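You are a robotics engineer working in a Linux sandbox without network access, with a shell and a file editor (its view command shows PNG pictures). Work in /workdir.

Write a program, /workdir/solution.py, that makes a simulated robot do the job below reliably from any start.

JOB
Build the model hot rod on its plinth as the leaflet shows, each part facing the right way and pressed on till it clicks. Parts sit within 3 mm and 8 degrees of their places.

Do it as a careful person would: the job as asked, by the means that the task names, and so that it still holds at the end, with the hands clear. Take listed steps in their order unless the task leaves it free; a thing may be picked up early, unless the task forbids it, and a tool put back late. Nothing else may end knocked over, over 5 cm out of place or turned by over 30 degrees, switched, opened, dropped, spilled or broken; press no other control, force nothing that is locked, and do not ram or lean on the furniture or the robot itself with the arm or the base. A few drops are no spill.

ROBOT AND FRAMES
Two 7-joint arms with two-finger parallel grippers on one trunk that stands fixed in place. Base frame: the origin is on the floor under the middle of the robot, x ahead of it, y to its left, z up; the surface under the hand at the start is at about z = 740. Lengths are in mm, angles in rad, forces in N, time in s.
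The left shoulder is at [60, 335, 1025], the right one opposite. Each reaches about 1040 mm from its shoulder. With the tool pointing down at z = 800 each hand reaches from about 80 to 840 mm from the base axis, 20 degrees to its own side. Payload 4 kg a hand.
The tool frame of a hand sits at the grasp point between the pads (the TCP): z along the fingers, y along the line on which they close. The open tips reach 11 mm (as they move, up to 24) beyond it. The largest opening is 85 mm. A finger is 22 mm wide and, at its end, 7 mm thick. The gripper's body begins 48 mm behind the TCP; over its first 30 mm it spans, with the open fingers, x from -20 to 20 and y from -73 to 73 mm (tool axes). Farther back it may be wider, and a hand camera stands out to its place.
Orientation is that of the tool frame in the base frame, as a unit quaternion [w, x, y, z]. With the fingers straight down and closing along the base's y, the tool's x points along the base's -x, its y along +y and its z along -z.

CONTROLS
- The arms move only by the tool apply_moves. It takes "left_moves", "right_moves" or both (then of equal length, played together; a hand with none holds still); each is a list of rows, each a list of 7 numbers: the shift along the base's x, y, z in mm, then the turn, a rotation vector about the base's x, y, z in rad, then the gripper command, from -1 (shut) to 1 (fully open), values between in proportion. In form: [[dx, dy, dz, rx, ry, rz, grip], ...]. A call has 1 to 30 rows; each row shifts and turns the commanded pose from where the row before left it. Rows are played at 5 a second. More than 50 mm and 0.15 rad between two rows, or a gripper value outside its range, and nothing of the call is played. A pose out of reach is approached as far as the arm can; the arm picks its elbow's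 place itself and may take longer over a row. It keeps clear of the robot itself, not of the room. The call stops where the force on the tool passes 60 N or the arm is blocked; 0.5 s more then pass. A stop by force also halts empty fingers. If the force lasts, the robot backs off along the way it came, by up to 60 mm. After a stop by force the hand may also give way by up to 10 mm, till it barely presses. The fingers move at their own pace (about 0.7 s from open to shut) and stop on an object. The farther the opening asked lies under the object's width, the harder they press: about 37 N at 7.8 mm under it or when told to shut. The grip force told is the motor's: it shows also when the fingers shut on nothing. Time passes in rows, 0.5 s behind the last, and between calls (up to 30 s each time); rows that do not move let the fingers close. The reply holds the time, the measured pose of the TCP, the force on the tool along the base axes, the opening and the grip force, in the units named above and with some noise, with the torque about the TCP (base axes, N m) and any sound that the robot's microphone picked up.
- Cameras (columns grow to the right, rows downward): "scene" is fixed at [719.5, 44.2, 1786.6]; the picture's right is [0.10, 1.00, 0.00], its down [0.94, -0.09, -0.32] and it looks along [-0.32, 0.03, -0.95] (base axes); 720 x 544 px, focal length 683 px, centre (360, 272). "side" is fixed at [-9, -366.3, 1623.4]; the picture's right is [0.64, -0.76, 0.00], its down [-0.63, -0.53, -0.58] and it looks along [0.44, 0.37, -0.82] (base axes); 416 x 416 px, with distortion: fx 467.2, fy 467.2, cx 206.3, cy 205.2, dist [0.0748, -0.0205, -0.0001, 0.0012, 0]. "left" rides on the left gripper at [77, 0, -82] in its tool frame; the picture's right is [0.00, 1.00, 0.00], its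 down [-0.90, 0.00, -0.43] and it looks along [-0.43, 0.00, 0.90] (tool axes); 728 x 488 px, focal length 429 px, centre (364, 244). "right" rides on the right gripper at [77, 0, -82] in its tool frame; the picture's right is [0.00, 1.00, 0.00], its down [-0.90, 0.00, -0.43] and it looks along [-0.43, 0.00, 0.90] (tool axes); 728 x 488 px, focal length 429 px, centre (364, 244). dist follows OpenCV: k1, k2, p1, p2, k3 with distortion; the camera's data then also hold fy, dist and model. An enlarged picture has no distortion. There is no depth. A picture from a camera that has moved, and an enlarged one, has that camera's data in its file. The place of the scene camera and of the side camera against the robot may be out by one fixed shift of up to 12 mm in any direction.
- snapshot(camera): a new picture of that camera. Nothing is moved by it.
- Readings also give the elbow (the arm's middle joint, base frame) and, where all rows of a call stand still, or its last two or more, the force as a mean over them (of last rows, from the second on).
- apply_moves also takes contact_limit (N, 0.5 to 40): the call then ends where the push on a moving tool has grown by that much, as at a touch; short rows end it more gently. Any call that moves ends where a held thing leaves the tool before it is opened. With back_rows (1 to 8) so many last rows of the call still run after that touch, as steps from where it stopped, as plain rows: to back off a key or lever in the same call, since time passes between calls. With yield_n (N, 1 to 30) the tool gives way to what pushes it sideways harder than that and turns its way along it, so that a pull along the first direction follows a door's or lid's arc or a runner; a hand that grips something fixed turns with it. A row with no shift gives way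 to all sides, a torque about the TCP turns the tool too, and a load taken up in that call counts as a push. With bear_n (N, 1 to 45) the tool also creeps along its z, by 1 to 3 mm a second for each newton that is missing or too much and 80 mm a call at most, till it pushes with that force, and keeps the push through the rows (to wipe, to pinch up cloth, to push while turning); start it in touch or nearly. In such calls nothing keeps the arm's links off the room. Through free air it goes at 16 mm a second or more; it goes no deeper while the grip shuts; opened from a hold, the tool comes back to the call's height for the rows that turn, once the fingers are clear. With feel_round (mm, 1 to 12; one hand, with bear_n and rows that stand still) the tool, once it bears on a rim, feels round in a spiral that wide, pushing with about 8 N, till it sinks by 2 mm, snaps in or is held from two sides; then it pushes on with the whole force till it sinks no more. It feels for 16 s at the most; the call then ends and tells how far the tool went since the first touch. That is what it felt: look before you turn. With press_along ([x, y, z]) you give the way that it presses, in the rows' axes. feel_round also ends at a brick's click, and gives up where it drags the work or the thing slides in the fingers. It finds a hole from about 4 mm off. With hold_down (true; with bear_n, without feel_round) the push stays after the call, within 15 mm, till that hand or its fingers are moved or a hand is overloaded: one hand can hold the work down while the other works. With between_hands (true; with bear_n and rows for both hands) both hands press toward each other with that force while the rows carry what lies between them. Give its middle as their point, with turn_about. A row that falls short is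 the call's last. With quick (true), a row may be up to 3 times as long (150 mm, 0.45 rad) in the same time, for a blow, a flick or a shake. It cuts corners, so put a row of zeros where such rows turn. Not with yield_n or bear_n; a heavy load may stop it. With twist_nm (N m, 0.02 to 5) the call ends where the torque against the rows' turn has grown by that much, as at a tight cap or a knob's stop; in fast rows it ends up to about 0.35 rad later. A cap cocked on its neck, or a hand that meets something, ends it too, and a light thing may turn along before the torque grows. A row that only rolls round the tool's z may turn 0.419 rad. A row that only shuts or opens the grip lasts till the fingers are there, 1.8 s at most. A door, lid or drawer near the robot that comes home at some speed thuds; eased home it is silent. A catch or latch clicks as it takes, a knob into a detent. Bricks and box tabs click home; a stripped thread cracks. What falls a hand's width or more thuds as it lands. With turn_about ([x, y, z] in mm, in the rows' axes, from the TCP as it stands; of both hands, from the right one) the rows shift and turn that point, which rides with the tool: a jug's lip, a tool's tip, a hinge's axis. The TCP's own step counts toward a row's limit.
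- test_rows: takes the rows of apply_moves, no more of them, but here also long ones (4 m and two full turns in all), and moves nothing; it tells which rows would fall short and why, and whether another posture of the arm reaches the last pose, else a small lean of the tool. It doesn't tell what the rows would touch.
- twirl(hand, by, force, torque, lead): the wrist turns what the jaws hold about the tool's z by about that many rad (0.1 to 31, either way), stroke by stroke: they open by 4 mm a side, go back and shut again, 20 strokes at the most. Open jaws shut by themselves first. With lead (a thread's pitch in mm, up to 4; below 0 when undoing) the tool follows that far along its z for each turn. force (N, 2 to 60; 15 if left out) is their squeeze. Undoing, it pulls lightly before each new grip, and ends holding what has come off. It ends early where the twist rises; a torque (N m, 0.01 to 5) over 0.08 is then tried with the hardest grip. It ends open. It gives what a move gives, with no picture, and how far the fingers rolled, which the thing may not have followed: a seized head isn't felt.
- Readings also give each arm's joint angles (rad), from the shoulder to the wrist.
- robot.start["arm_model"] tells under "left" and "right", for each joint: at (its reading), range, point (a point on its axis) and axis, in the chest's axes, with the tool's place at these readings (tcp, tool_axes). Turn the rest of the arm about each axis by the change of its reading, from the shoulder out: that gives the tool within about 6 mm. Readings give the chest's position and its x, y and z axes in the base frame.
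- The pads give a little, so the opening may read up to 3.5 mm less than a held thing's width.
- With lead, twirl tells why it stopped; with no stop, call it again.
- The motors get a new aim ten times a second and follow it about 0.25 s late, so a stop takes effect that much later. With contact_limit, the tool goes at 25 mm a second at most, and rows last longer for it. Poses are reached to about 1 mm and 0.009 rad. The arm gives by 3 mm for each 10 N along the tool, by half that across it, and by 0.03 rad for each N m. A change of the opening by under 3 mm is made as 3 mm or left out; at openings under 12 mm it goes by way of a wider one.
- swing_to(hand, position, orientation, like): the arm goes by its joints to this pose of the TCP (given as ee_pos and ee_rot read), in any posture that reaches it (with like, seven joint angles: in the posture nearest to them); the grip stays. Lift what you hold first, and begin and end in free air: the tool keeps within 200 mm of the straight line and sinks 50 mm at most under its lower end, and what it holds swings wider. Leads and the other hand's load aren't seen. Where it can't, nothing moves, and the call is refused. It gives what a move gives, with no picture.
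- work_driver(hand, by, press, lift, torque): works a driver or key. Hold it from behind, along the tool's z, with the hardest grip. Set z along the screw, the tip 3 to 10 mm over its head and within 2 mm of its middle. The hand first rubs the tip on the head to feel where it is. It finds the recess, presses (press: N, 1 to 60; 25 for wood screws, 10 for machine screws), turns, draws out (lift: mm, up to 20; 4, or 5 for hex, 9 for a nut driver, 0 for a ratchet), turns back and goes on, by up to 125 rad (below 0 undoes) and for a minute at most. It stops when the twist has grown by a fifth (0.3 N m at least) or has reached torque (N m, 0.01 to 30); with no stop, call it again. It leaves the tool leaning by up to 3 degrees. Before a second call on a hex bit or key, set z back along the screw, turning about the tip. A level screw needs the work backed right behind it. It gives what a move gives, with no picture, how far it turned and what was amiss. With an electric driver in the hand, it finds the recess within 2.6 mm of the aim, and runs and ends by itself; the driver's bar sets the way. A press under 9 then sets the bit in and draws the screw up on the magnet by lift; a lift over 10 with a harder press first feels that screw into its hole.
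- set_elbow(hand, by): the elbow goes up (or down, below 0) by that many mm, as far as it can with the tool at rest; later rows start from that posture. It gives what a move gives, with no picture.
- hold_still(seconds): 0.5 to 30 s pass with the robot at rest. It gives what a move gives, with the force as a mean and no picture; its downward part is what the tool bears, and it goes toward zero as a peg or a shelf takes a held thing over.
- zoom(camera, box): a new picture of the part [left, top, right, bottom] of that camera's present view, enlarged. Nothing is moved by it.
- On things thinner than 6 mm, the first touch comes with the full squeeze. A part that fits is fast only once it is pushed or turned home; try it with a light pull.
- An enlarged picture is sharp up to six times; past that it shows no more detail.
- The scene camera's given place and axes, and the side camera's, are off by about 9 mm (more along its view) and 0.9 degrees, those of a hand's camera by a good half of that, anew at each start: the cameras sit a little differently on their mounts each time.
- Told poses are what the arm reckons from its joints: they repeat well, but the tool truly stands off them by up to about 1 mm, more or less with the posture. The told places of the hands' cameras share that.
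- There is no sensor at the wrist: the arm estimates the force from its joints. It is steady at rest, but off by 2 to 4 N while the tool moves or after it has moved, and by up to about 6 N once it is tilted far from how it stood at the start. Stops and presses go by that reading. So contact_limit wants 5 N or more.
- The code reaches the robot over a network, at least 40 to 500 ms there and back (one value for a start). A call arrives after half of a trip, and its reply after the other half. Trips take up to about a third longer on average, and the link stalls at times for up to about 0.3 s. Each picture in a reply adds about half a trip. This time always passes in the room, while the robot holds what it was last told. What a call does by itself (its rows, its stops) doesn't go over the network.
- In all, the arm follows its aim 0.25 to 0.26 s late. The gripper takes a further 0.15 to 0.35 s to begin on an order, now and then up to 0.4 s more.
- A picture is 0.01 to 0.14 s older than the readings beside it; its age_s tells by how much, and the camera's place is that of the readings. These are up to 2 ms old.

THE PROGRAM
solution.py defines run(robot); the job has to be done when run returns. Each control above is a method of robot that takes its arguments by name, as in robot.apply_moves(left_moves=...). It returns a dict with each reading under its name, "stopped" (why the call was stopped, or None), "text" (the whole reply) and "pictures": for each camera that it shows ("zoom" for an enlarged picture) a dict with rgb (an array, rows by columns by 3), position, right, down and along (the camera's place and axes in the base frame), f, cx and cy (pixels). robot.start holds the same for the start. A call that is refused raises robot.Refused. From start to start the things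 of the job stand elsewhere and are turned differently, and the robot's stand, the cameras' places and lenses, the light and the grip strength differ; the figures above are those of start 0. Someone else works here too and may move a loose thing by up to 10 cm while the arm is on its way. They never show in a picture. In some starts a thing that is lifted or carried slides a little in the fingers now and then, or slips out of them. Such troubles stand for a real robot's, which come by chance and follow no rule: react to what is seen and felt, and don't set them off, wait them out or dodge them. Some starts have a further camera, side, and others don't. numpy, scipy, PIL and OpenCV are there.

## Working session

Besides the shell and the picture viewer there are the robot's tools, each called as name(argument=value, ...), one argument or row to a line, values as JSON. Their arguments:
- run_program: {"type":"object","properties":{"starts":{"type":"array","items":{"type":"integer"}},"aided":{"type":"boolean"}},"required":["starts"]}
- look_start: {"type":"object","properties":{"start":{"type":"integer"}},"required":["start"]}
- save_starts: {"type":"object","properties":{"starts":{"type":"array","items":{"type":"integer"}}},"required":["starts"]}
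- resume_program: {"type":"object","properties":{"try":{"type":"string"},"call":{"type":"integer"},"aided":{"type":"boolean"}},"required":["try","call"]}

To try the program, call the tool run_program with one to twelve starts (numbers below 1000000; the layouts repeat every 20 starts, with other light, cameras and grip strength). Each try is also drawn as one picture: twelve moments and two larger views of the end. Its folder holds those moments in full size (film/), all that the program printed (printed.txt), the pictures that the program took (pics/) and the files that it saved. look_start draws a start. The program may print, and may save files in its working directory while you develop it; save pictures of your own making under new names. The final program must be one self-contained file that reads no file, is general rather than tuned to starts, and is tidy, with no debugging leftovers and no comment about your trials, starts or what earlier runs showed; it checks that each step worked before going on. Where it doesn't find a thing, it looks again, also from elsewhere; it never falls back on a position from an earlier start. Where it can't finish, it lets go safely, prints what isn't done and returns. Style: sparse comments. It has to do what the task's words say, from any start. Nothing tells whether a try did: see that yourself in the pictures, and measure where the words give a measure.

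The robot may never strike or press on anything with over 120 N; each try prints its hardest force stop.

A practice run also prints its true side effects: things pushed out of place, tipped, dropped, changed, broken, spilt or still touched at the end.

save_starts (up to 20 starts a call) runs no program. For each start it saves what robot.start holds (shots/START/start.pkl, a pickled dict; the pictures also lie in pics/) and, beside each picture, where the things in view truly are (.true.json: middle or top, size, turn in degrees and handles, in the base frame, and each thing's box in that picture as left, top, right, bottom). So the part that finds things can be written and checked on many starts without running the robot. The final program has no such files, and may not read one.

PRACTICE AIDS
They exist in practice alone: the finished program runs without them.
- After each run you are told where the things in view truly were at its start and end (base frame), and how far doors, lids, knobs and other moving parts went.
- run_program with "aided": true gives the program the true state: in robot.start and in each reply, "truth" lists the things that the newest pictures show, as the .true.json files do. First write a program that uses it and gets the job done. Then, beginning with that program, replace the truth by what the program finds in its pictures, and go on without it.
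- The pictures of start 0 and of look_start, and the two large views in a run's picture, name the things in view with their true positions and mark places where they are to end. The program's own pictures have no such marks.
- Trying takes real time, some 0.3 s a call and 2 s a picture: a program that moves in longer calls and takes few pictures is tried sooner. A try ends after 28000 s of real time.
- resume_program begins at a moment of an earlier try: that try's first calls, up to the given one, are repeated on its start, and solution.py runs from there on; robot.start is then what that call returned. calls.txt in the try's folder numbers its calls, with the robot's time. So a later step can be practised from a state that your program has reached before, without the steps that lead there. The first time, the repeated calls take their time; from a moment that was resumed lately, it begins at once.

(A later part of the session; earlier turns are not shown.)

```bash
cd /workdir; cat src/g_search.py src/h_grasps.py
```

```text
# ---------------------------------------------------------------- finding the parts

SIGHTS = sphere_points(240)
BEARINGS = np.arange(8) * np.pi / 8
GROUND = TABLE + np.array([0, BOARD])
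STOREYS = [TABLE + np.array(heights) for heights in ((15.6, 27), (38, DECK, 58), (68, 79, 90, 100))]
LYING = springs((50, 50, 1.2), (0.018, 0.018, 5))


def upright_on(ups, count):
    """All turns, count for each, that bring these directions of a part upward."""
    spins = np.array([turn(a * Z) for a in np.arange(count) * 2 * np.pi / count])
    return (spins[None] @ np.array([frame(up, across(up)).T for up in ups])[:, None]).reshape(-1, 3, 3)


def resting_faces(shape):
    """The part's upward direction in each stable way of lying, and the angle at which it would topple."""
    inner = np.random.default_rng(0).uniform(shape.low, shape.high, (20000, 3))
    weight = inner[shape.distance(inner) < 0].mean(0)
    hull, found = ConvexHull(shape.corners), []
    sides = np.diff(shape.corners[hull.simplices], axis=1)
    for plane in hull.equations[np.argsort(-np.linalg.norm(np.cross(sides[:, 0], sides[:, 1]), axis=1))]:
        if all(plane[:3] @ up > -0.985 for up, _ in found):
            local = (shape.corners - weight) @ frame(plane[:3], across(plane[:3]))
            height = local[:, 2].max()
            margin = -ConvexHull(local[local[:, 2] > height - 0.15, :2], qhull_options='QJ').equations[:, 2].max()
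            if margin > 0.3:
                found.append((-plane[:3], np.arctan2(margin, height)))
    return found


def resting(shape, R):
    """The pose of a shape, so turned, that touches the floor under the origin."""
    return pose(-R @ shape.centre * [1, 1, 0] - Z * (shape.corners @ R[2]).min(), R)


def laid_down(kind, T, floors):
    """The stable pose on one of the floors that is nearest to T."""
    up = max((T[:3, :3] @ up for up, _ in kind.faces), key=lambda up: up[2])
    lying = resting(kind.shape, turn(unit(np.cross(up, Z)) * np.arccos(min(up[2], 1))) @ T[:3, :3])
    x, y, z = apply(T, kind.shape.centre) - apply(lying, kind.shape.centre)
    return shifted(lying, (x, y, min(floors, key=lambda floor: abs(floor - z))))


class Templates:
    """What a shape shows from each of many directions, as a fixed number of edge and surface points."""
    EDGES, SPOTS = 64, 24

    def __init__(self, shape):
        self.shape = shape
        edges, spots, self.weights = [], [], []
        for sight in SIGHTS:
            eye = shape.centre + 400 * sight
            k = shape.seen_edges(eye)
            lengths = np.cumsum(shape.lengths[k] * np.linalg.norm(np.cross(shape.tangents[k], sight), axis=1))
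            edges.append(k[np.searchsorted(lengths, (np.arange(self.EDGES) + 0.5) / self.EDGES * lengths[-1])])
            k, areas = shape.seen_spots(eye)
            areas = np.cumsum(areas)
            spots.append(k[np.searchsorted(areas, (np.arange(self.SPOTS) + 0.5) / self.SPOTS * areas[-1])])
            self.weights.append(np.r_[[lengths[-1] / self.EDGES] * self.EDGES,
                                      [COLOUR_WEIGHT * areas[-1] / self.SPOTS] * self.SPOTS])
        self.points = np.float32(np.hstack([shape.edge_points[edges], shape.spots[spots]]) - shape.centre)
        self.tangents, self.weights = np.float32(shape.tangents[edges]), np.float32(self.weights)
        self.paints, layers = np.unique(shape.spot_paints[spots].astype(str), return_inverse=True)
        self.layers = layers.reshape(len(SIGHTS), -1) + len(BEARINGS)

    def evidence(self, view, uv, pixels, reach):
        """Layers of the picture round uv, in cells: edges by their bearing, then the paints."""
        steps = (np.arange(4 * reach + 2) - 2 * reach - 0.5) * pixels / 2
        at = uv + np.stack(np.meshgrid(steps, steps), -1)
        level = int(np.clip(np.log2(pixels / 1.7), 0, 3))
        field = sample(view.edge_field(level), at / 2 ** level)
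        size = np.linalg.norm(field, axis=2, keepdims=True) + 1e-9
        agree = np.maximum(-field @ np.float32([np.cos(2 * BEARINGS), np.sin(2 * BEARINGS)]) / size, 0)
        edges = cv2.dilate(saturate(np.sqrt(size)) * agree ** 2, np.ones((3, 3)))
        edges -= 0.2 + 0.4 * cv2.blur(edges.mean(2), (7, 7))[..., None]
        colours = view.colours(at)
        layers = np.dstack([edges] + [paint_evidence(colours, paint) for paint in self.paints])
        layers *= sample(view.free, at)[..., None] / 255
        return layers.reshape(2 * reach + 1, 2, 2 * reach + 1, 2, -1).mean((1, 3)).transpose(2, 0, 1)

    def scores(self, view, place, turns, heights, moves, cell):
        """The evidence in one view for each turn of the shape, at each move from the place."""
        uv, depth = view.project(place)
        pixels = cell * view.f / depth
        to_cells = (view.project(place + np.eye(3))[0] - uv) / pixels
        sight = (unit(view.eye - place) @ turns @ SIGHTS.T).argmax(1)
        carry = np.float32(turns.transpose(0, 2, 1) @ to_cells)
        cells = np.rint(self.points[sight] @ carry + np.float32(heights[:, None, None] * to_cells[2])).astype(int)
        along = self.tangents[sight] @ carry
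        bearing = np.rint(np.arctan2(along[..., 1], along[..., 0]) / BEARINGS[1]).astype(int) % len(BEARINGS)
        shifts, which = np.unique(np.rint(moves @ to_cells).astype(int), axis=0, return_inverse=True)
        reach = abs(cells).max() + abs(shifts).max()
        width = 2 * reach + 1
        index = (np.hstack([bearing, self.layers[sight]]) * width + cells[..., 1] + reach) * width + cells[..., 0] + reach
        used = np.zeros((len(BEARINGS) + len(self.paints)) * width ** 2, bool)
        used[index] = True
        table = np.float32(self.evidence(view, uv, pixels, reach)).ravel()[np.flatnonzero(used)[:, None] + shifts @ [1, width]]
        rows = np.arange(len(turns) + 1) * index.shape[1]
        matrix = csr_matrix((self.weights[sight].ravel(), (np.cumsum(used) - 1)[index].ravel(), rows),
                            (len(turns), len(table)))
        return (matrix @ table)[:, which.ravel()]

    def search(self, views, xy, turns, floors, count):
        """The likeliest distinct poses near a spot of the table, each with its score."""
        shape = self.shape
        cell = shape.radius / 11
        corners = shape.outermost - shape.centre
        heights = -(turns[:, 2] @ corners.T).min(1) - 10
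        place = np.r_[xy, min(floors) + 10]
        moves = np.array([(i * cell, j * cell, floor - min(floors)) for i in range(-8, 9) for j in range(-8, 9)
                          for floor in floors if i * i + j * j <= 68])
        total = np.zeros((len(turns), len(moves)), np.float32)
        for view in views:
            total += self.scores(view, place, turns, heights, moves, cell) / len(views)
            keep = np.argsort(-total.max(1))[:max(len(turns) // 4, 400)]
            total, turns, heights = total[keep], turns[keep], heights[keep]
        found = []
        for scores, R, height in zip(total, turns, heights):
            if all(np.trace(T[:3, :3].T @ R) < 1 + 2 * np.cos(0.4) for _, T in found):
                found.append((scores.max(), pose(place + moves[scores.argmax()] + height * Z - R @ shape.centre, R)))
                if len(found) == count:
                    break
        return found


def judge(views, shape, T):
    """How much of the pictures a pose accounts for, and how well it does so (about 0.3 to 1 if right)."""
    (edges, length), (paints, area) = edge_support(views, shape, T), paint_support(views, shape, T)
    score = (edges - 0.2) * length + COLOUR_WEIGHT * paints * area
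    return score / len(views), score / (0.5 * length + 0.7 * COLOUR_WEIGHT * area + 40)


def own_paints(colours, shape):
    """From 0 to 1, how far the colours are among the main paints of a shape."""
    paints, counts = np.unique(shape.spot_paints.astype(str), return_counts=True)
    return np.max([min(3 * count / counts.sum(), 1) * paint_evidence(colours, paint).clip(0)
                   for paint, count in zip(paints, counts)], 0)


def likely_spots(views, shape, middle, half, floors, count):
    """Places in a patch of the table that have the shape's paints, unlike the ground round them."""
    grid = table_grid(middle, half, 3.0)
    total = seen = 0
    for view in views:
        uv = view.project(np.dstack([grid, np.full(grid.shape[:2], np.mean(floors) + 14)]))[0]
        free = sample(view.free, uv) / 255
        total, seen = total + free * own_paints(view.colours(uv), shape), seen + free
    near, wide = (cv2.GaussianBlur(total / (seen + 1), (0, 0), spread) for spread in (min(shape.radius / 8, 4), 12))
    response, spots = near - wide, []
    while len(spots) < count and response.max() > 0.02:
        spots.append(grid[np.unravel_index(response.argmax(), response.shape)])
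        response[np.linalg.norm(grid - spots[-1], axis=2) < 0.8 * shape.radius] = 0
    return spots


def stands_out(views, shape, T):
    """1 if the ground round the shape has other colours than its own; 0 if it has the same, or is off the table."""
    ring = circle(apply(T, shape.centre), Z, shape.radius + 5, 24)
    colours = np.vstack([np.zeros(3)] + [view.colours(view.project(ring)[0][None])[0, view.shows(ring)] for view in views])
    foreign = (colours[:, 0] < -0.08) & (colours[:, 2] < 0) & (ring[0, 2] < TABLE + DECK)
    return np.clip(min(1.6 - 2.5 * own_paints(colours, shape).mean(), 2.2 - 3.5 * foreign.mean()), 0, 1)


def is_borne(shape, T, things):
    """Whether the shape could lie like this on the table and the things: not sunk in, not afloat, not toppling."""
    points, centre = apply(T, np.vstack([shape.outermost, shape.spots[::2]])), apply(T, shape.centre)
    gaps = np.min([points[:, 2] - TABLE] + [
        other.distance(apply(inverse(U), points)) for other, U in things
        if other is not STAND_ZONE and np.linalg.norm(apply(U, other.centre) - centre) < other.radius + shape.radius], 0)
    feet = points[gaps < 2.2] - centre
    return abs(gaps.min()) < 2.2 and (feet @ circle(np.zeros(3), Z, 1, 12).T).max(0).min() > -4


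def sightings(cell, views, kind, spots, floors, things, guesses=(), count=5):
    """Fitted poses of a part at these spots, the best first, as (score, quality, pose)."""
    def likeliest(turns):
        rough = []
        for xy in spots:
            seeing = [view for view in views if view.shows(np.r_[xy, max(floors) + 12][None], 15)[0]] or views
            rough += kind.templates.search(seeing, xy, turns, floors, count)
        rough.sort(key=lambda pair: -pair[0])
        return kind.distinct([T for _, T in rough], 4, 0.3)[:count]

    def rated(T, favour):
        score, quality = np.multiply(judge(views, kind.shape, T), stands_out(views, kind.shape, T))
        return score * (favour if is_borne(kind.shape, T, things) else 1), quality, T

    fitted = [fit(views, kind.shape, T) for T in [*guesses, *likeliest(kind.turns)]]
    pairs = [(T, laid_down(kind, T, floors)) for T in [*guesses, *fitted, *likeliest(kind.lying_turns)]]
    lying = kind.distinct([flat for T, flat in pairs if gap(flat, T)[1] < 0.5], 1.0, 0.04)
    found = [rated(T, 1.1) for T in fitted] + [rated(fit(views, kind.shape, T, stiffness=LYING), 1.25) for T in lying]
    return sorted((f for f in found if cell.has_room(kind.shape, f[2])), key=lambda f: -f[0])


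def search_patch(cell, views, kinds, middle, half, floors):
    """Finds one part for each entry of kinds, as far as they show; gives (kind, pose) pairs."""
    views = [view.behind(cell.standing_over(floors) + cell.loose()) for view in views]
    found, missing, things = [], sorted(kinds, key=EASIEST_FIRST.index), cell.things()
    for count, least in ((3, 0.4), (5, 0.3), (8, 0.22)) if min(floors) == TABLE else ((4, 0.4),):
        for kind in list(missing):
            spots = likely_spots(views, kind.shape, middle, half, floors, count)
            for _, quality, T in sightings(cell, views, kind, spots, floors, things)[:1]:
                if quality > least:
                    found.append((kind, T))
                    missing.remove(kind)
                    things.append((kind.shape, T))
                    views = [view.behind([(kind.shape, T)]) for view in views]
    return found


# ---------------------------------------------------------------- ways to hold a part

HALF_ROLL = pose(R=turn(np.pi * Z))
STEEPEST, REGRASP, ROOMY = 1.26, 4.0, 12.0
SPARE, SNUG = 9, 4  # how much wider than a part the fingers open: as a rule, and at the least


def pinches(shape, axis):
    """Sound pinches along an axis, each as (tool pose on the part, width, middle of contact, its spread)."""
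    u = across(axis)
    steps = np.arange(-np.ceil(shape.radius), shape.radius) + 0.5
    cells = (steps[:, None, None] * u + steps[:, None] * np.cross(axis, u)).reshape(-1, 3)
    cells += shape.centre - axis * (shape.centre @ axis)
    low, high = shape.spans(cells, axis)
    cells, low, high = (values[low < high] for values in (cells, low, high))
    found, pitch = [], np.sqrt(len(cells)) / 18 + 0.5
    for angle in np.arange(48) * np.pi / 24:
        R = frame(turn(angle * axis) @ u, axis)
        x, _, z = (cells @ R).T
        sides = np.arange(-12, 13) * 1.3 * pitch + (x.min() + x.max()) / 2
        sides, tips = (v.reshape(-1, 1) for v in np.meshgrid(sides, np.arange(z.min() + 5, z.max() + 8, pitch)))

        def faces(margin):
            under = (abs(x - sides) < 11 + margin) & (z < tips + margin)
            return np.where(under, low, 99).min(1), np.where(under, high, -99).max(1)

        (bottom, top), (outer_bottom, outer_top) = faces(-1.5), faces(1.5)
        contact = (abs(x - sides) < 11) & (z < tips) & (low < bottom[:, None] + 0.6) & (high > top[:, None] - 0.6)
        sound = (outer_top - top < 0.25) & (bottom - outer_bottom < 0.25) & (contact.sum(1) > 5)
        sound &= ~((abs(x - sides) < 20) & (z < tips - 40)).any(1) & (top - bottom < 76)
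        for k in np.flatnonzero(sound):
            width, level, touched = top[k] - bottom[k], (top[k] + bottom[k]) / 2, cells[contact[k]]
            found.append((pose(R @ (sides[k, 0], level, tips[k, 0] - tip_reach(width)), R), width,
                          touched.mean(0) + level * axis, np.sqrt(touched.var(0).sum())))
    return found


def tilt_of(tools):
    return np.arccos(np.clip(-tools[..., 2, 2], -1, 1))


@lru_cache(None)
def swept_hand(width, spare=SPARE):
    """The space that the gripper needs to close on a thing of this width, and points on its surface."""
    opening = min(width + spare, 85)
    pad = box(11, (width / 2, opening / 2 + 7.5), (tip_reach(opening) - 37.5, tip_reach(width)))
    solid = Solid([pad, pad * [1, -1, 1]] + gripper(opening).pieces[2:])
    fine, coarse = solid.surface(3.0)[0], solid.surface(9.0)[0]
    return solid, np.vstack([fine[fine[:, 2] > -40], coarse[coarse[:, 2] <= -40], *solid.pieces[:2]])


def tightest(tool, width, things, spare=SPARE):
    """The least room between the gripper and the things, with a point and its distance that prove it."""
    solid, points = swept_hand(round(width), spare)
    points = apply(tool, points)
    found = (ROOMY, np.zeros(3), ROOMY)
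    for shape, T in things:
        local = apply(inverse(T), points)
        near = np.flatnonzero(((local > shape.low - ROOMY) & (local < shape.high + ROOMY)).all(1))
        if not len(near):
            continue
        apart = shape.distance(local[near])
        if shape in (MAT, RACK):
            apart = np.where(apart > 0, 3 * apart + 1.3, apart)
        if apart.min() < found[0]:
            found = (apart.min(), points[near[apart.argmin()]], max(apart.min(), 0))
        if shape not in (MAT, RACK) and apart.min() < found[0] + 4:
            theirs = apply(T, shape.edge_points)
            apart = solid.distance(apply(inverse(tool), theirs))
            if apart.min() < found[0]:
                found = (apart.min(), theirs[apart.argmin()], 0)
    return found


def floor_cost(tools, width, floor):
    """What speaks against each of these tool poses over a floor of this height."""
    solid = swept_hand(round(width))[0]
    tilt, room = tilt_of(tools), (tools[:, 2, :3] @ solid.outermost.T).min(1) + tools[:, 2, 3] - floor
    return np.where((tilt < STEEPEST) & (room > 0.1), tilt ** 2 + 2 / np.maximum(room, 1), np.inf)


def room_cost(room):
    return np.where(room > 1.2, 5 / np.maximum(room, 1), np.inf)


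class Grasps:
    """All pinches on a kind of part, what speaks against each, and how they turn it over on the table."""

    def __init__(self, kind):
        found = [pinch for axis in kind.pinch_axes for pinch in pinches(kind.shape, axis)]
        found += [(G @ HALF_ROLL, *rest) for G, *rest in found]
        self.tools, self.widths, middles, spreads = (np.array(v) for v in zip(*found))
        self.by_width = [(w, np.flatnonzero(self.widths.round() == w)) for w in np.unique(self.widths.round())]
        self.family = np.unique(self.tools[:, :3, :3].round(3) + 0.0, axis=0, return_inverse=True)[1].ravel()
        on_pad = np.einsum('nji,nj->ni', self.tools[:, :3, :3], middles - self.tools[:, :3, 3])
        depths = np.minimum(tip_reach(self.widths) - on_pad[:, 2], 12 - abs(on_pad[:, 0])).clip(1, 12)
        self.costs = (5 / (np.minimum(spreads, 7) + 0.5) + 9 / depths
                      + 0.03 * np.linalg.norm(middles - kind.shape.centre, axis=1))
        axes = self.tools[:, :3, 1]
        lever = np.linalg.norm(np.cross(middles * [1, 1, 0], axes), axis=1)
        self.push_costs = np.where(abs(axes[:, 2]) < 0.3, np.minimum(20 * lever / spreads ** 2, 16) + 16 / spreads ** 2, np.inf)
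        self.push_costs += 4 * kind.round * (self.tools[:, 2, 0] < 0)  # a camera over the car is in the other hand's way
        faces = [face for face in kind.faces if face[1] > 0.11] + [(X, 0)] * kind.round
        self.rests = [resting(kind.shape, frame(up, across(up)).T) for up, _ in faces]
        self.releases = [(k, T, 0.3 / (topple + 0.1)) for k, (T, (_, topple)) in enumerate(zip(self.rests, faces))]
        for k, (up, topple) in enumerate(faces):
            self.releases += [(k, shifted(self.rests[k], height * Z), 0.3 / topple + height / 4)
                              for height in (3.5, 6.5) if topple > 0.25]
            self.releases += [(k, resting(kind.shape, self.rests[k][:3, :3] @ turn(lean * axis)), 0.3 / topple + 3)
                              for axis in kind.pinch_axes if abs(axis @ up) < 0.25 and topple > 0.25
                              for lean in min(0.26, 0.55 * topple) * np.array([1, -1])]
        self.taking = np.array([self.floor_costs(T, 0) for T in self.rests]) + self.costs
        self.leaving = np.array([self.floor_costs(T, 0) + cost + REGRASP for _, T, cost in self.releases])

    def floor_costs(self, T, floor):
        costs = np.empty(len(self.tools))
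        for width, k in self.by_width:
            costs[k] = floor_cost(T @ self.tools[k], width, floor)
        return costs

    def mount_costs(self, T):
        tilt = tilt_of(T @ self.tools)
        return np.where(tilt < 0.9, 25 * tilt ** 2 + self.push_costs, np.inf)


class Rooms:
    """Upper bounds on the room that each grasp has at one pose of the part, made exact on demand."""

    def __init__(self, grasps, T, things, wanted, spare=SPARE):
        self.grasps, self.tools, self.things, self.spare = grasps, T @ grasps.tools, things, spare
        self.bounds = np.where(wanted, ROOMY, 0)
        self.exact = ~wanted

    def settle(self, k):
        """Works out grasp k, and what follows for the others; tells whether that was known already."""
        if self.exact[k]:
            return True
        room, point, apart = tightest(self.tools[k], self.grasps.widths[k], self.things, self.spare)
        for width, j in self.grasps.by_width:
            j = j[(self.bounds[j] > max(apart, 1.2)) & ~self.exact[j]]
            if len(j):
                local = np.einsum('nji,nj->ni', self.tools[j, :3, :3], point - self.tools[j, :3, 3])
                solid = swept_hand(round(width), self.spare)[0]
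                self.bounds[j] = np.minimum(self.bounds[j], solid.distance(local).clip(0) + apart)
        self.bounds[k], self.exact[k] = room, True
        return False


class Kind:
    """A kind of part: it is best pressed on over its crown, and twins are the turns that leave it as it is.

    It goes on leaning about its y axis where that keeps the gripper off the parts behind it."""

    def __init__(self, name, side, model, pinch_axes, crown, twins=(0,), depth=5.0, lean=0.0):
        self.name, self.side, self.pinch_axes, self.crown, self.depth = name, side, pinch_axes, crown, depth
        self.shape, self.lean = Shape(*model), pose(R=turn(lean * Y))
        self.twins = [pose(R=turn(a * Z)) for a in twins]
        self.round = len(twins) > 2

    @cached_property
    def faces(self):
        return resting_faces(self.shape)

    @cached_property
    def templates(self):
        return Templates(self.shape)

    @cached_property
    def grasps(self):
        return Grasps(self)

    @cached_property
    def turns(self):
        ups = [turn(a * Y) @ Z for a in np.linspace(0, np.pi, 17)] if self.round else sphere_points(250)
        return upright_on(ups, 36)

    @cached_property
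    def lying_turns(self):
        return upright_on([Z, -Z, X] if self.round else [up for up, _ in self.faces], 48)

    def distinct(self, poses, distance, angle):
        kept = []
        for T in poses:
            if not any(self.same(T, other, distance, angle) for other in kept):
                kept.append(T)
        return kept

    def same(self, A, B, distance=3.0, angle=0.3):
        return any(np.less(gap(A @ twin, B, self.shape.centre), (distance, angle)).all() for twin in self.twins)


SPINS, HALF_TURNS = np.arange(24) * np.pi / 12, (0, np.pi)
NARROW = Kind('narrow wheel', 'left', wheel_model(20.0, 12.0), [Y], (0, 0, 12), SPINS, 8.7)
WIDE = Kind('wide wheel', 'right', wheel_model(24.9, 22.0), [Y], (0, 0, 22), SPINS, 18.5)
ENGINE = Kind('engine block', 'left', engine_model(), [X, Y], (0, 0, 35))
BLOWER = Kind('blower', 'left', blower_model(), [X, Y, Z], (0, 0, 20))
SCOOP = Kind('air scoop', 'left', scoop_model(), [X, Y, Z], (2, 0, 18))
RADIATOR = Kind('radiator', 'left', radiator_model(), [X, Y], (0, 0, 44))
LAMPS = Kind('headlamp bar', 'left', lamps_model(), [X, Y, Z], (0, 0, 12), lean=-0.08)
EXHAUST = Kind('exhaust', 'left', exhaust_model(), [X, Y], (0, -5, 31))
BODY = Kind('body', 'right', body_model(), [X, Y], (0, 0, 9))
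SEAT = Kind('seat', 'right', seat_model(), [X, Y, Z], (-3, 0, 11))
COLUMN = Kind('steering column', 'right', column_model(), [X, Y], (-3, 0, 42))
WINDSCREEN = Kind('windscreen', 'right', windscreen_model(), [X, Y], (0, 0, 33), HALF_TURNS)
ROLL_BAR = Kind('roll bar', 'right', roll_bar_model(), [X, Y], (0, 0, 64), HALF_TURNS)
TANK = Kind('tank', 'right', tank_model(), [X, Y], (0, 0, 35), HALF_TURNS)
EASIEST_FIRST = [BODY, ENGINE, SCOOP, RADIATOR, TANK, ROLL_BAR, WIDE, NARROW, EXHAUST, SEAT, BLOWER, WINDSCREEN,
                 LAMPS, COLUMN]

ENGINE_TOP, BLOWER_TOP, FLOOR, DASH = DECK + 30, DECK + 44.7, DECK + 8.5, DECK + 30.4
LEAFLET = [(kind, pose((x, side * y, z), frame(side * Y, side * X)))
           for kind, (x, y, z) in ((NARROW, FRONT_AXLE), (WIDE, REAR_AXLE)) for side in (1, -1)] + [
    (ENGINE, pose((-48, 0, DECK))),
    (EXHAUST, pose((-48, -31, DECK))), (EXHAUST, pose((-48, 31, DECK)) @ HALF_ROLL),
    (BLOWER, pose((-48, 0, ENGINE_TOP))), (SCOOP, pose((-48, 0, BLOWER_TOP))),
    (LAMPS, pose((-104, 0, DECK))), (RADIATOR, pose((-87, 0, DECK))),
    (BODY, pose((26, 0, DECK))),
    (COLUMN, pose((9, -12.5, FLOOR))), (SEAT, pose((40, -12.5, FLOOR))), (SEAT, pose((40, 12.5, FLOOR))),
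    (WINDSCREEN, pose((-6, 0, DASH))),
    (TANK, pose((97, 0, DECK))), (ROLL_BAR, pose((73, 0, DECK)))]
```

```bash
cd /workdir; cat src/h_kcell.py src/i_survey.py src/j_plan.py
```

```text
# ---------------------------------------------------------------- the work cell

CLUTTER = 75
CAR_ZONE = Solid([box(135, 62, (0, 118))])
STAND_ZONE = Shape([('any', np.vstack([box((-3, 400), 212, (0, 8)), box((153, 400), 212, (260, 270))]))], step=10)
ANY_STAND = Solid([box((530, 1100), (-450, 550), (TABLE, TABLE + 275))])


class Part:
    """A loose part; its pose is None while it is not known."""

    def __init__(self, kind, T=None):
        self.kind, self.T, self.last_seen = kind, T, None
        self.sure = self.given_up = False
        self.routes, self.rests, self.fumbles, self.presses = None, [], [], 0

    @property
    def centre(self):
        return apply(self.T, self.kind.shape.centre)


class Cell:
    """The robot, and what is known of the things on the table."""

    def __init__(self, robot):
        self.robot, self.reading = robot, robot.start
        self.clicks, self.sounds = 0, []
        self.hands = {name: Hand(self, name) for name in HANDS}
        self.plinth = self.stand = None
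        self.mats, self.boards = {}, []
        self.parts = [Part(kind) for kind, _ in LEAFLET]
        self.built, self.car = [(CHASSIS, np.eye(4))], CHASSIS

    def call(self, control, **arguments):
        self.reading = getattr(self.robot, control)(**arguments)
        heard = re.findall('snap|pop', str(self.reading.get('heard')))
        self.clicks += heard.count('snap') - heard.count('pop')
        self.sounds += heard
        return self.reading

    @property
    def has_clicked(self):
        """Whether the part in hand and all before it have clicked on."""
        return self.clicks >= len(self.built)

    def room(self, points, clutter=CLUTTER):
        """Distance from the space that the things on the table may take up."""
        zones = [(ANY_STAND, np.eye(4)) if self.stand is None else (STAND_ZONE, self.stand)]
        if len(self.built) > 5:
            zones.append((CAR_ZONE, self.plinth))
        flat = points.reshape(-1, 3)
        apart = [flat[:, 2] - TABLE - clutter] + [zone.distance(apply(inverse(T), flat)) for zone, T in zones]
        return np.min(apart, 0).reshape(points.shape[:-1])

    def loose(self, without=None):
        return [(part.kind.shape, part.T) for part in self.parts if part.T is not None and part is not without]

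    def fixtures(self):
        return [(STAND_ZONE, self.stand)] + [(shape, self.plinth @ place) for shape, place in self.built]

    def things(self, without=None):
        return self.boards + self.fixtures() + self.loose(without)

    def standing_over(self, floors):
        """The stand, and what of the car is higher than these floors."""
        pieces = [piece for piece in self.car.pieces if TABLE + piece[:, 2].max() > max(floors) + 3]
        return [(STAND_ZONE, self.stand)] + ([(Solid(pieces), self.plinth)] if pieces else [])

    def has_room(self, shape, T):
        """Whether the car leaves room for a shape at this pose."""
        return (self.car.distance(apply(inverse(self.plinth) @ T, shape.spots)) < -1.5).mean() < 0.08

    def reaches_into(self, middle, half):
        """Whether the car stands in this patch of the table."""
        return bool((abs(self.plinth[:2, 3] - middle) < np.add(half, 40)).all())

    def floor_at(self, point, margin=25):
        """The height of the floor at a point, counting the boards that reach well beyond it."""
        on_board = any((abs(apply(inverse(T), point)[:2]) < shape.high[:2] - margin).all() for shape, T in self.boards)
        return TABLE + BOARD * on_board

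    def add_to_car(self, part, place):
        self.parts.remove(part)
        if all(other.kind is not part.kind for other in self.parts):
            vars(part.kind).pop('grasps', None)
        self.clicks, self.sounds = len(self.built), []
        self.built.append((part.kind.shape, place))
        self.car = Assembly(self.built)


# ---------------------------------------------------------------- getting to know the table

def slanted(tilt, bearing):
    """The direction that leans from straight down by tilt toward the bearing."""
    return np.array([np.sin(tilt) * np.cos(bearing), np.sin(tilt) * np.sin(bearing), -np.cos(tilt)])


def overview(cell, by):
    views = []
    for hand in cell.hands.values():
        for x, y, direction in ((540, 60, (0.5, -0.2 * hand.side, -1)), (450, 310, (0.35, 0, -1))):
            if hand.go_view(np.array([x, 40 + y * hand.side, TABLE]) + by, direction, 480):
                views.append(hand.look())
    return views


def find_roughly(cell):
    """Looks for the plinth and the leaflet's stand behind it, from further places if need be."""
    views = [hand.look(settle=False) for hand in cell.hands.values()]
    for by in ((0, 0, 0), (-90, 0, 0), (60, 0, 30)):
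        views += overview(cell, by)
        guesses = sweep(views, CHASSIS, (480, 40), (240, 330), np.arange(0, 360, 4), 4)
        support, plinth = best_of((rough_support(views, CHASSIS, T), T) for T in guesses)
        guesses = sweep(views, STAND, plinth[:2, 3] + (190, 0), (130, 200), np.arange(-24, 25, 3), 4)
        stand_support, stand = best_of((rough_support(views, STAND, T), T) for T in guesses)
        note('rough', support, stand_support)
        if support > 0.42 and stand_support > 0.3:
            break
    if support < 0.38:
        raise Trouble('the plinth is not to be seen')
    cell.plinth, cell.stand = plinth, stand
    grid = table_grid(plinth[:2, 3], (120, 400), 10)
    for hand in cell.hands.values():
        hand.wood = np.median(np.vstack([on_grid(view, view.softened, grid, TABLE)[on_grid(view, view.free, grid, TABLE) > 0]
                                         for view in views if view.hand is hand]), axis=0)
    return views


def calibrate_cameras(cell, views):
    close, middle = [], apply(cell.plinth, (0, 0, 45))
    for hand in list(cell.hands.values())[::-1]:
        hand.other.park()
        for yaw, tilt, height in ((0, 0.15, 190), (1.4, 0, 105), (0, -0.2, 110), (-1.4, 0, 180)):
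            axes = [turn(-tilt * Y) @ turn((yaw + a) * Z) @ DOWN for a in (0, 0.3, -0.3)]
            if hand.go_any([pose(middle - R @ (77 - 0.38 * (height + 82), 0, height), R) for R in axes]):
                close.append(hand.look(middle, 110, tiles=2))
    plinth = best_of((rough_support(close, CHASSIS, T), T) for T in (cell.plinth, cell.plinth @ HALF_ROLL))[1]
    cell.plinth = calibrate(close + [v for v in views if share_shown(v, CHASSIS, plinth) > 0.7], plinth)[0]
    for view in views:
        view.T = view.told @ view.hand.correction
    cell.stand = best_fit(views, STAND, [cell.stand])[1]


def find_board(cell, views, shape, middle, half, degrees):
    views = [view.behind([(STAND, cell.stand), (CHASSIS, cell.plinth)] + cell.boards) for view in views]
    support, T = best_fit(views, shape, sweep(views, shape, middle, half, degrees, 3))
    note('board', support, T)
    return T if support > 0.2 else None


def look_over(hand, point, radius, distance, count=4):
    """Enlarged views of a patch of the table from several sides."""
    hand.other.park()
    views = []
    for tilt, bearing in ((0.5, 1.3), (0.5, 0), (0.5, -1.3), (0.1, np.pi), (0.45, 0.65), (0.45, -0.65), (0.2, 0)):
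        if len(views) < count and hand.go_view(point, slanted(tilt, bearing * hand.side), distance):
            views.append(hand.look(point, radius, tiles=2 if radius > 100 else 1).behind(hand.load))
    if not views:
        raise NoWay(f'the {hand.name} camera cannot get over {point.round()}')
    return views


def take_stock(cell, views, middle, half, wanted):
    """Checks the parts that should lie in a patch of the table, and searches it for those wanted that are missing."""
    for part in cell.parts:
        if part.T is not None and (abs(part.centre[:2] - middle) < half).all():
            shape, others = part.kind.shape, [view.behind(cell.fixtures() + cell.loose(part)) for view in views]
            if sum(share_shown(view, shape, part.T) for view in others) > 1.5:
                T = fit(others, shape, part.T)
                part.last_seen, part.T = part.centre, T if judge(others, shape, T)[1] > 0.22 else None
    held = [hand.held for hand in cell.hands.values()]
    for floors in [GROUND] + STOREYS * cell.reaches_into(middle, half):
        missing = [part for part in cell.parts if part.T is None and wanted(part) and part not in held
                   and (floors is GROUND or part.last_seen is not None)]
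        for kind, T in search_patch(cell, views, [part.kind for part in missing], middle, half, floors):
            part = next(part for part in missing if part.kind is kind and part.T is None)
            part.T, part.sure = T, False
            note('found', kind.name, T)


def survey(cell):
    wide = find_roughly(cell)
    calibrate_cameras(cell, wide)
    for hand in cell.hands.values():
        likely, degrees = cell.plinth[:2, 3] + (20, 290 * hand.side), np.arange(-9, 10, 3)
        mat = find_board(cell, wide, MAT, likely, (130, 150), degrees)
        middle = (likely if mat is None else mat[:2, 3]) + (-30, 0)
        views = look_over(hand, np.r_[middle, TABLE + 15], 230, 470)
        mat = cell.mats[hand.name] = find_board(cell, views + wide, MAT, middle + (30, 0), (90, 90), degrees)
        if mat is None:
            raise Trouble(f'the {hand.name} mat is not to be seen')
        cell.boards.append((MAT, mat))
        rack = find_board(cell, views + wide, RACK, mat[:2, 3] + (-175, 0), (60, 130), np.arange(-36, 37, 4))
        cell.boards += [] if rack is None else [(RACK, rack)]
        take_stock(cell, views, mat[:2, 3] + (-30, 0), (190, 180), lambda part: part.kind.side == hand.name)


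def recognise(cell, views, part):
    """Takes the part's pose afresh from close pictures; tells whether it is there."""
    kind, lowest = part.kind, apply(part.T, part.kind.shape.corners)[:, 2].min()
    floors = GROUND if lowest < TABLE + BOARD + 4 else np.maximum(lowest + np.array([-9, 0, 6]), TABLE)
    views = [view.behind(cell.standing_over(floors) + cell.loose(part)) for view in views]
    spots = [part.centre[:2], *likely_spots(views, kind.shape, part.centre[:2], (27, 27), floors, 1)]
    found = sightings(cell, views, kind, spots, floors, cell.things(part), [part.T]) or [(0, 0, part.T)]
    favour = 1.12 if part.sure else 1.03
    _, quality, T = max(found, key=lambda f: f[0] * (favour if kind.same(f[2], part.T, 8, 0.5) else 1))
    note('examine', kind.name, quality, gap(T, part.T, kind.shape.centre), [round(f[0]) for f in found[:5]], show=(views, kind.shape, T))
    part.last_seen, part.T = part.centre, T if quality > 0.3 else None
    return quality > 0.3


def look_closely(cell, hand, part):
    return recognise(cell, look_over(hand, part.centre, part.kind.shape.radius + 25, 250, count=2), part)


def search_for(cell, part):
    """Looks for a missing part where it was last, and then all over the table; tells whether it is found."""
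    sides = sorted(cell.mats, key=lambda name: name != part.kind.side)
    mats = [cell.mats[name][:2, 3] + (-30, 0) for name in sides]
    patches = [] if part.last_seen is None else [(part.last_seen[:2], 130)]
    patches += [(mats[0], 200), (cell.plinth[:2, 3] + (-40, 0), 200), (mats[1], 200)]
    patches += sorted(((xy, 150) for xy in table_grid(cell.plinth[:2, 3] + (40, 0), (130, 650), 260).reshape(-1, 2)),
                      key=lambda patch: np.linalg.norm(patch[0] - patches[0][0]))
    for middle, half in patches:
        hand = cell.hands['left' if middle[1] > cell.plinth[1, 3] else 'right']
        try:
            views = look_over(hand, np.r_[middle, TABLE + 15], half + 10, 170 + 1.5 * half)
            if cell.reaches_into(middle, half - 40) and not refit_car(cell, views):
                search_for_car(cell, hand)
            take_stock(cell, views, middle, (half, half), lambda other: other.last_seen is not None or other is part)
            if part.T is not None and look_closely(cell, hand, part):
                break
        except NoWay:
            part.T = None
    part.given_up = part.T is None
    return not part.given_up


def level(T):
    return pose((*T[:2, 3], TABLE), frame(Z, T[:3, 1]))


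def refit_car(cell, views):
    """Takes the car's pose afresh from these pictures; tells whether they bear it out."""
    found = []
    for reaches in ((2, 1, 0.6), (5, 2.5, 1.2, 0.6), (14, 7, 3, 1.2, 0.6)):
        stiffness = springs((reaches[0], reaches[0], 0.8), (0.004, 0.004, reaches[0] / 100))
        T = fit(views, cell.car, cell.plinth, reaches, stiffness, level(cell.plinth), starts=16)
        found.append((firm(*edge_support(views, cell.car, T)) - 0.03 * len(found), T))
        if found[-1][0] > 0.5:
            break
    support, T = best_of(found)
    note('car', support, [f[0] for f in found], apply(inverse(cell.plinth), T[:3, 3]), np.degrees(turn_vector(T[:3, :3] @ cell.plinth[:3, :3].T)), show=(views, cell.car, T))
    if support > 0.27:
        cell.plinth = T
    return support > 0.27


def search_for_car(cell, hand):
    views = look_over(hand, cell.plinth[:3, 3] + 30 * Z, 230, 470, count=3)
    views = [view.behind([(STAND_ZONE, cell.stand)]) for view in views]
    guesses = sweep(views, cell.car, cell.plinth[:2, 3], (130, 130), np.arange(0, 360, 4), 4)
    support, T = best_fit(views, cell.car, [cell.plinth] + guesses + [T @ HALF_ROLL for T in guesses])
    if support < 0.25:
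        raise Trouble('the car is not to be seen')
    cell.plinth = T


# ---------------------------------------------------------------- planning

def spun(kind, T):
    """The poses to try for a part: a wheel's spin is free, and its x axis is best upward."""
    if not kind.round:
        return [T]
    axle = T[:3, 2]
    T = pose(T[:3, 3], frame(axle, np.cross(axle, Z) if abs(axle[2]) < 0.999 else Y))
    return [T] if abs(axle[2]) < 0.5 else [T @ twin for twin in kind.twins[::4]]


def strains(hand, grasps, T, costs, backs):
    """What the arm has against each grasp on a part at T, going by the best one of each orientation."""
    order = np.argsort(costs)[:np.isfinite(costs).sum()]
    families, first = np.unique(grasps.family[order], return_index=True)
    found = np.full(grasps.family.max() + 1, np.inf)
    if len(order):
        tools = T @ grasps.tools[order[first]]
        found[families] = 0.6 * hand.access(tools, backs(tools))[2]
    return found[grasps.family]


def along_tool(tools):
    return -40 * tools[..., :3, 2]


class Routes:
    """For one hand: the cost of putting a part on with each grasp, and of getting there by turning it over."""

    def __init__(self, cell, hand, part, place):
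        self.hand, grasps, M = hand, part.kind.grasps, cell.plinth @ place @ part.kind.lean
        self.mount = grasps.mount_costs(M)
        self.mount += strains(hand, grasps, M, self.mount + grasps.costs, lambda _: 25 * M[:3, 2])
        self.rooms = Rooms(grasps, M, cell.things(part), np.isfinite(self.mount), SNUG)
        for costs in grasps.taking:
            while not self.rooms.settle((costs + self.direct).argmin()):
                pass
        rests = [rest for rest, _, _ in grasps.releases]
        stale = np.array([6.0 * part.rests.count(rest) for rest in rests])
        self.to_go = np.full(len(grasps.rests), 99.0)
        for _ in range(5):
            self.onward = grasps.leaving + (self.to_go[rests] + stale)[:, None]
            totals = grasps.taking + np.minimum(self.direct, self.onward.min(0))
            self.to_go, self.next = totals.min(1).clip(0, 99), totals.argmin(1)

    @property
    def direct(self):
        return self.mount + room_cost(self.rooms.bounds)


def free_spots(cell, hand, part, shared, count=7):
    """Places on and beside the hand's mat with most room for the part, and what speaks against each."""
    radius = part.kind.shape.radius
    on_mat = table_grid((0, 0), (MAT.high[:2] - radius) // 15 * 15, 15).reshape(-1, 2)
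    beside = table_grid((0, hand.side * (MAT.high[1] + radius + 20)), (60, 0), 20).reshape(-1, 2)
    spots = apply(cell.mats[hand.name], [(*xy, BOARD) for xy in on_mat] + [(*xy, 0) for xy in beside])
    spots[:, 2] = [TABLE + BOARD] * len(on_mat) + [TABLE] * len(beside)
    others = np.vstack([apply(T, shape.edge_points[::3]) for shape, T in cell.fixtures() + cell.loose(part)])
    free = cKDTree(others[:, :2]).query(spots[:, :2])[0] - radius
    costs = np.where(free > 8, 40 / np.clip(free, 8, 70), np.inf) + 0.3 * (spots[:, 2] == TABLE)
    costs += shared * np.maximum(abs(spots[:, 1]) - 150, 0) / 40
    found = []
    while len(found) < count and np.isfinite(costs.min()):
        found.append((spots[costs.argmin()], costs.min()))
        costs[np.linalg.norm(spots - found[-1][0], axis=1) < 35] = np.inf
    return found


def release_width(part, grip, width, rest, T):
    """The width that the fingers have to clear: the whole part's, if it is to tip over from T into its rest."""
    tips = gap(T, part.kind.grasps.rests[rest])[1] > 0.1
    return min(2 * abs(apply(inverse(grip), part.kind.shape.corners)[:, 1]).max(), 76) if tips else width


def find_spot(cell, hand, part, grip, width, rest, T):
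    """Where to let the part go, turned as T, so that it can be taken up well again; and a posture over there."""
    grasps, things, taker = part.kind.grasps, cell.things(part), part.routes.hand
    following = part.routes.next[rest]
    again, again_width = grasps.rests[rest] @ grasps.tools[following], grasps.widths[following]
    spots = free_spots(cell, hand, part, False) if taker is hand else [
        spot for owner in (hand, taker) for spot in free_spots(cell, owner, part, True)]
    options = [(pose(spot, turn(a * np.pi / 6 * Z)), cost) for spot, cost in spots for a in range(12)]
    if not options:
        return None
    places, costs = (np.array(v) for v in zip(*options))
    high, _, strain = hand.access(places @ T @ grip, 20 * Z)
    costs = costs + 0.6 * strain
    k = np.flatnonzero(np.isfinite(costs))
    if len(k):
        costs[k] += 0.6 * taker.access(places[k] @ again, along_tool(places[k] @ again), taker.other.parked)[2]
    best, least, widths = None, np.inf, {width, release_width(part, grip, width, rest, T)}
    for k in np.argsort(costs):
        if costs[k] + 2 * room_cost(ROOMY) >= least:
            break
        cost = costs[k] + room_cost(min(tightest(places[k] @ T @ grip, w, things)[0] for w in widths))
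        cost += room_cost(tightest(places[k] @ again, again_width, things)[0])
        if cost < least:
            best, least = (places[k], high[k]), cost
    return best


def plan_pick(cell, hand, part, aside):
    """The best grasp: the tool's pose, the width, and the way to let go on the table (None: onto the car)."""
    grasps, routes, things, plans = part.kind.grasps, part.routes, cell.things(part), []
    for T in spun(part.kind, part.T):
        pick = grasps.costs + grasps.floor_costs(T, cell.floor_at(part.centre))
        for tool in part.fumbles:
            alike = (grasps.tools[:, :3, :3] * (inverse(T) @ tool)[:3, :3]).sum((1, 2)) > 2.95
            pick += 8 * tilt_of(T @ grasps.tools) ** 2 + 4 * alike
        pick += strains(hand, grasps, T, pick, along_tool)
        rooms = Rooms(grasps, T, things, np.isfinite(pick))
        onward, spot_searches = routes.onward + 3, 0
        elsewhere = onward.min(0)
        while spot_searches < 8:
            direct = routes.direct + (np.inf if aside else 0)
            total = pick + room_cost(rooms.bounds) + np.minimum(direct, elsewhere)
            k = total.argmin()
            if not np.isfinite(total[k]):
                break
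            if not rooms.settle(k) or (direct[k] <= elsewhere[k] and not routes.rooms.settle(k)):
                continue
            tool, width = T @ grasps.tools[k], grasps.widths[k]
            if not np.isfinite(hand.access(tool[None], along_tool(tool))[2][0]):
                pick[grasps.family == grasps.family[k]] = np.inf
                continue
            release = None if direct[k] <= elsewhere[k] else onward[:, k].argmin()
            if release is None or find_spot(cell, hand, part, grasps.tools[k], width, *grasps.releases[release][:2]):
                plans.append((total[k], T, tool, width, release))
                break
            onward[release, grasps.family == grasps.family[k]] = np.inf
            elsewhere, spot_searches = onward.min(0), spot_searches + 1
    if not plans:
        raise NoWay(f'no way to take the {part.kind.name}')
    cost, part.T, *plan = min(plans, key=lambda found: found[0])
    note('plan', part.kind.name, hand.name, cost, 'up', part.T[2, :3], 'tilt', np.degrees(tilt_of(plan[0])), 'w', plan[1],
         'room', tightest(plan[0], plan[1], things)[0], None if plan[2] is None else grasps.releases[plan[2]][1][2, :3])
    return plan


def fingertip_poses(cell, point, leans):
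    """Poses in which the shut fingers touch a point of the car from above, each with its lean."""
    for lean, bearing, roll in [(0, 0, roll) for roll in range(4)] + list(itertools.product(leans, range(8), range(4))):
        R = cell.plinth[:3, :3] @ turn(turn(bearing * np.pi / 4 * Z) @ X * lean) @ turn(roll * np.pi / 2 * Z) @ DOWN
        tips = box(11, 7.5, (tip_reach(0),) * 2) @ R.T
        yield pose(point - tips[tips[:, 2] < tips[:, 2].min() + 0.5].mean(0), R), lean


def plan_press(hand, options, way, things, frail=(), other_q=None):
    """The best of these (cost, tool pose) pairs for the shut hand: the pose, and the postures from free air to it."""
    options = sorted(options, key=lambda option: option[0])
    for first in range(0, len(options), 80):
        costs, tools = (np.array(v) for v in zip(*options[first:first + 80]))
        high, low, strain = hand.access(tools, -20 * way, other_q)
        for k in np.argsort(costs + 0.4 * strain)[:np.isfinite(strain).sum()]:
            if tightest(shifted(tools[k], -3 * way), 0, things, 0)[0] > 1.5 and tightest(tools[k], 0, frail)[0] > 7:
                note('press plan', costs[k], strain[k], np.degrees(tilt_of(tools[k])))
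                return tools[k], np.linspace(high[k], low[k], 3)
    raise NoWay(f'no way for the {hand.name} hand to press on the car')


def plan_hold_down(cell, worker, tool, postures):
    """How the other hand can press the chassis down beside the axle, clear of the worker in these postures."""
    centres, radii = worker.spheres(postures)
    work, local, options = apply(inverse(cell.plinth), tool[:3, 3]), hand_spheres(0), []
    for x, y, z in HOLD_DOWN_SPOTS:
        for T, lean in fingertip_poses(cell, apply(cell.plinth, (x, -np.sign(work[1]) * y, z)), (0.3, 0.55, 0.8)):
            apart = np.linalg.norm(apply(T, local[:, :3])[:, None, None] - centres, axis=3) - radii - local[:, 3, None, None]
            if apart.min() > 10:
                options.append((((x - work[0]) / 30) ** 2 + 3 * lean ** 2 + 10 / min(apart.min(), 30), T))
    return plan_press(worker.other, options, -Z, cell.things(), cell.fixtures()[2:], postures)
```

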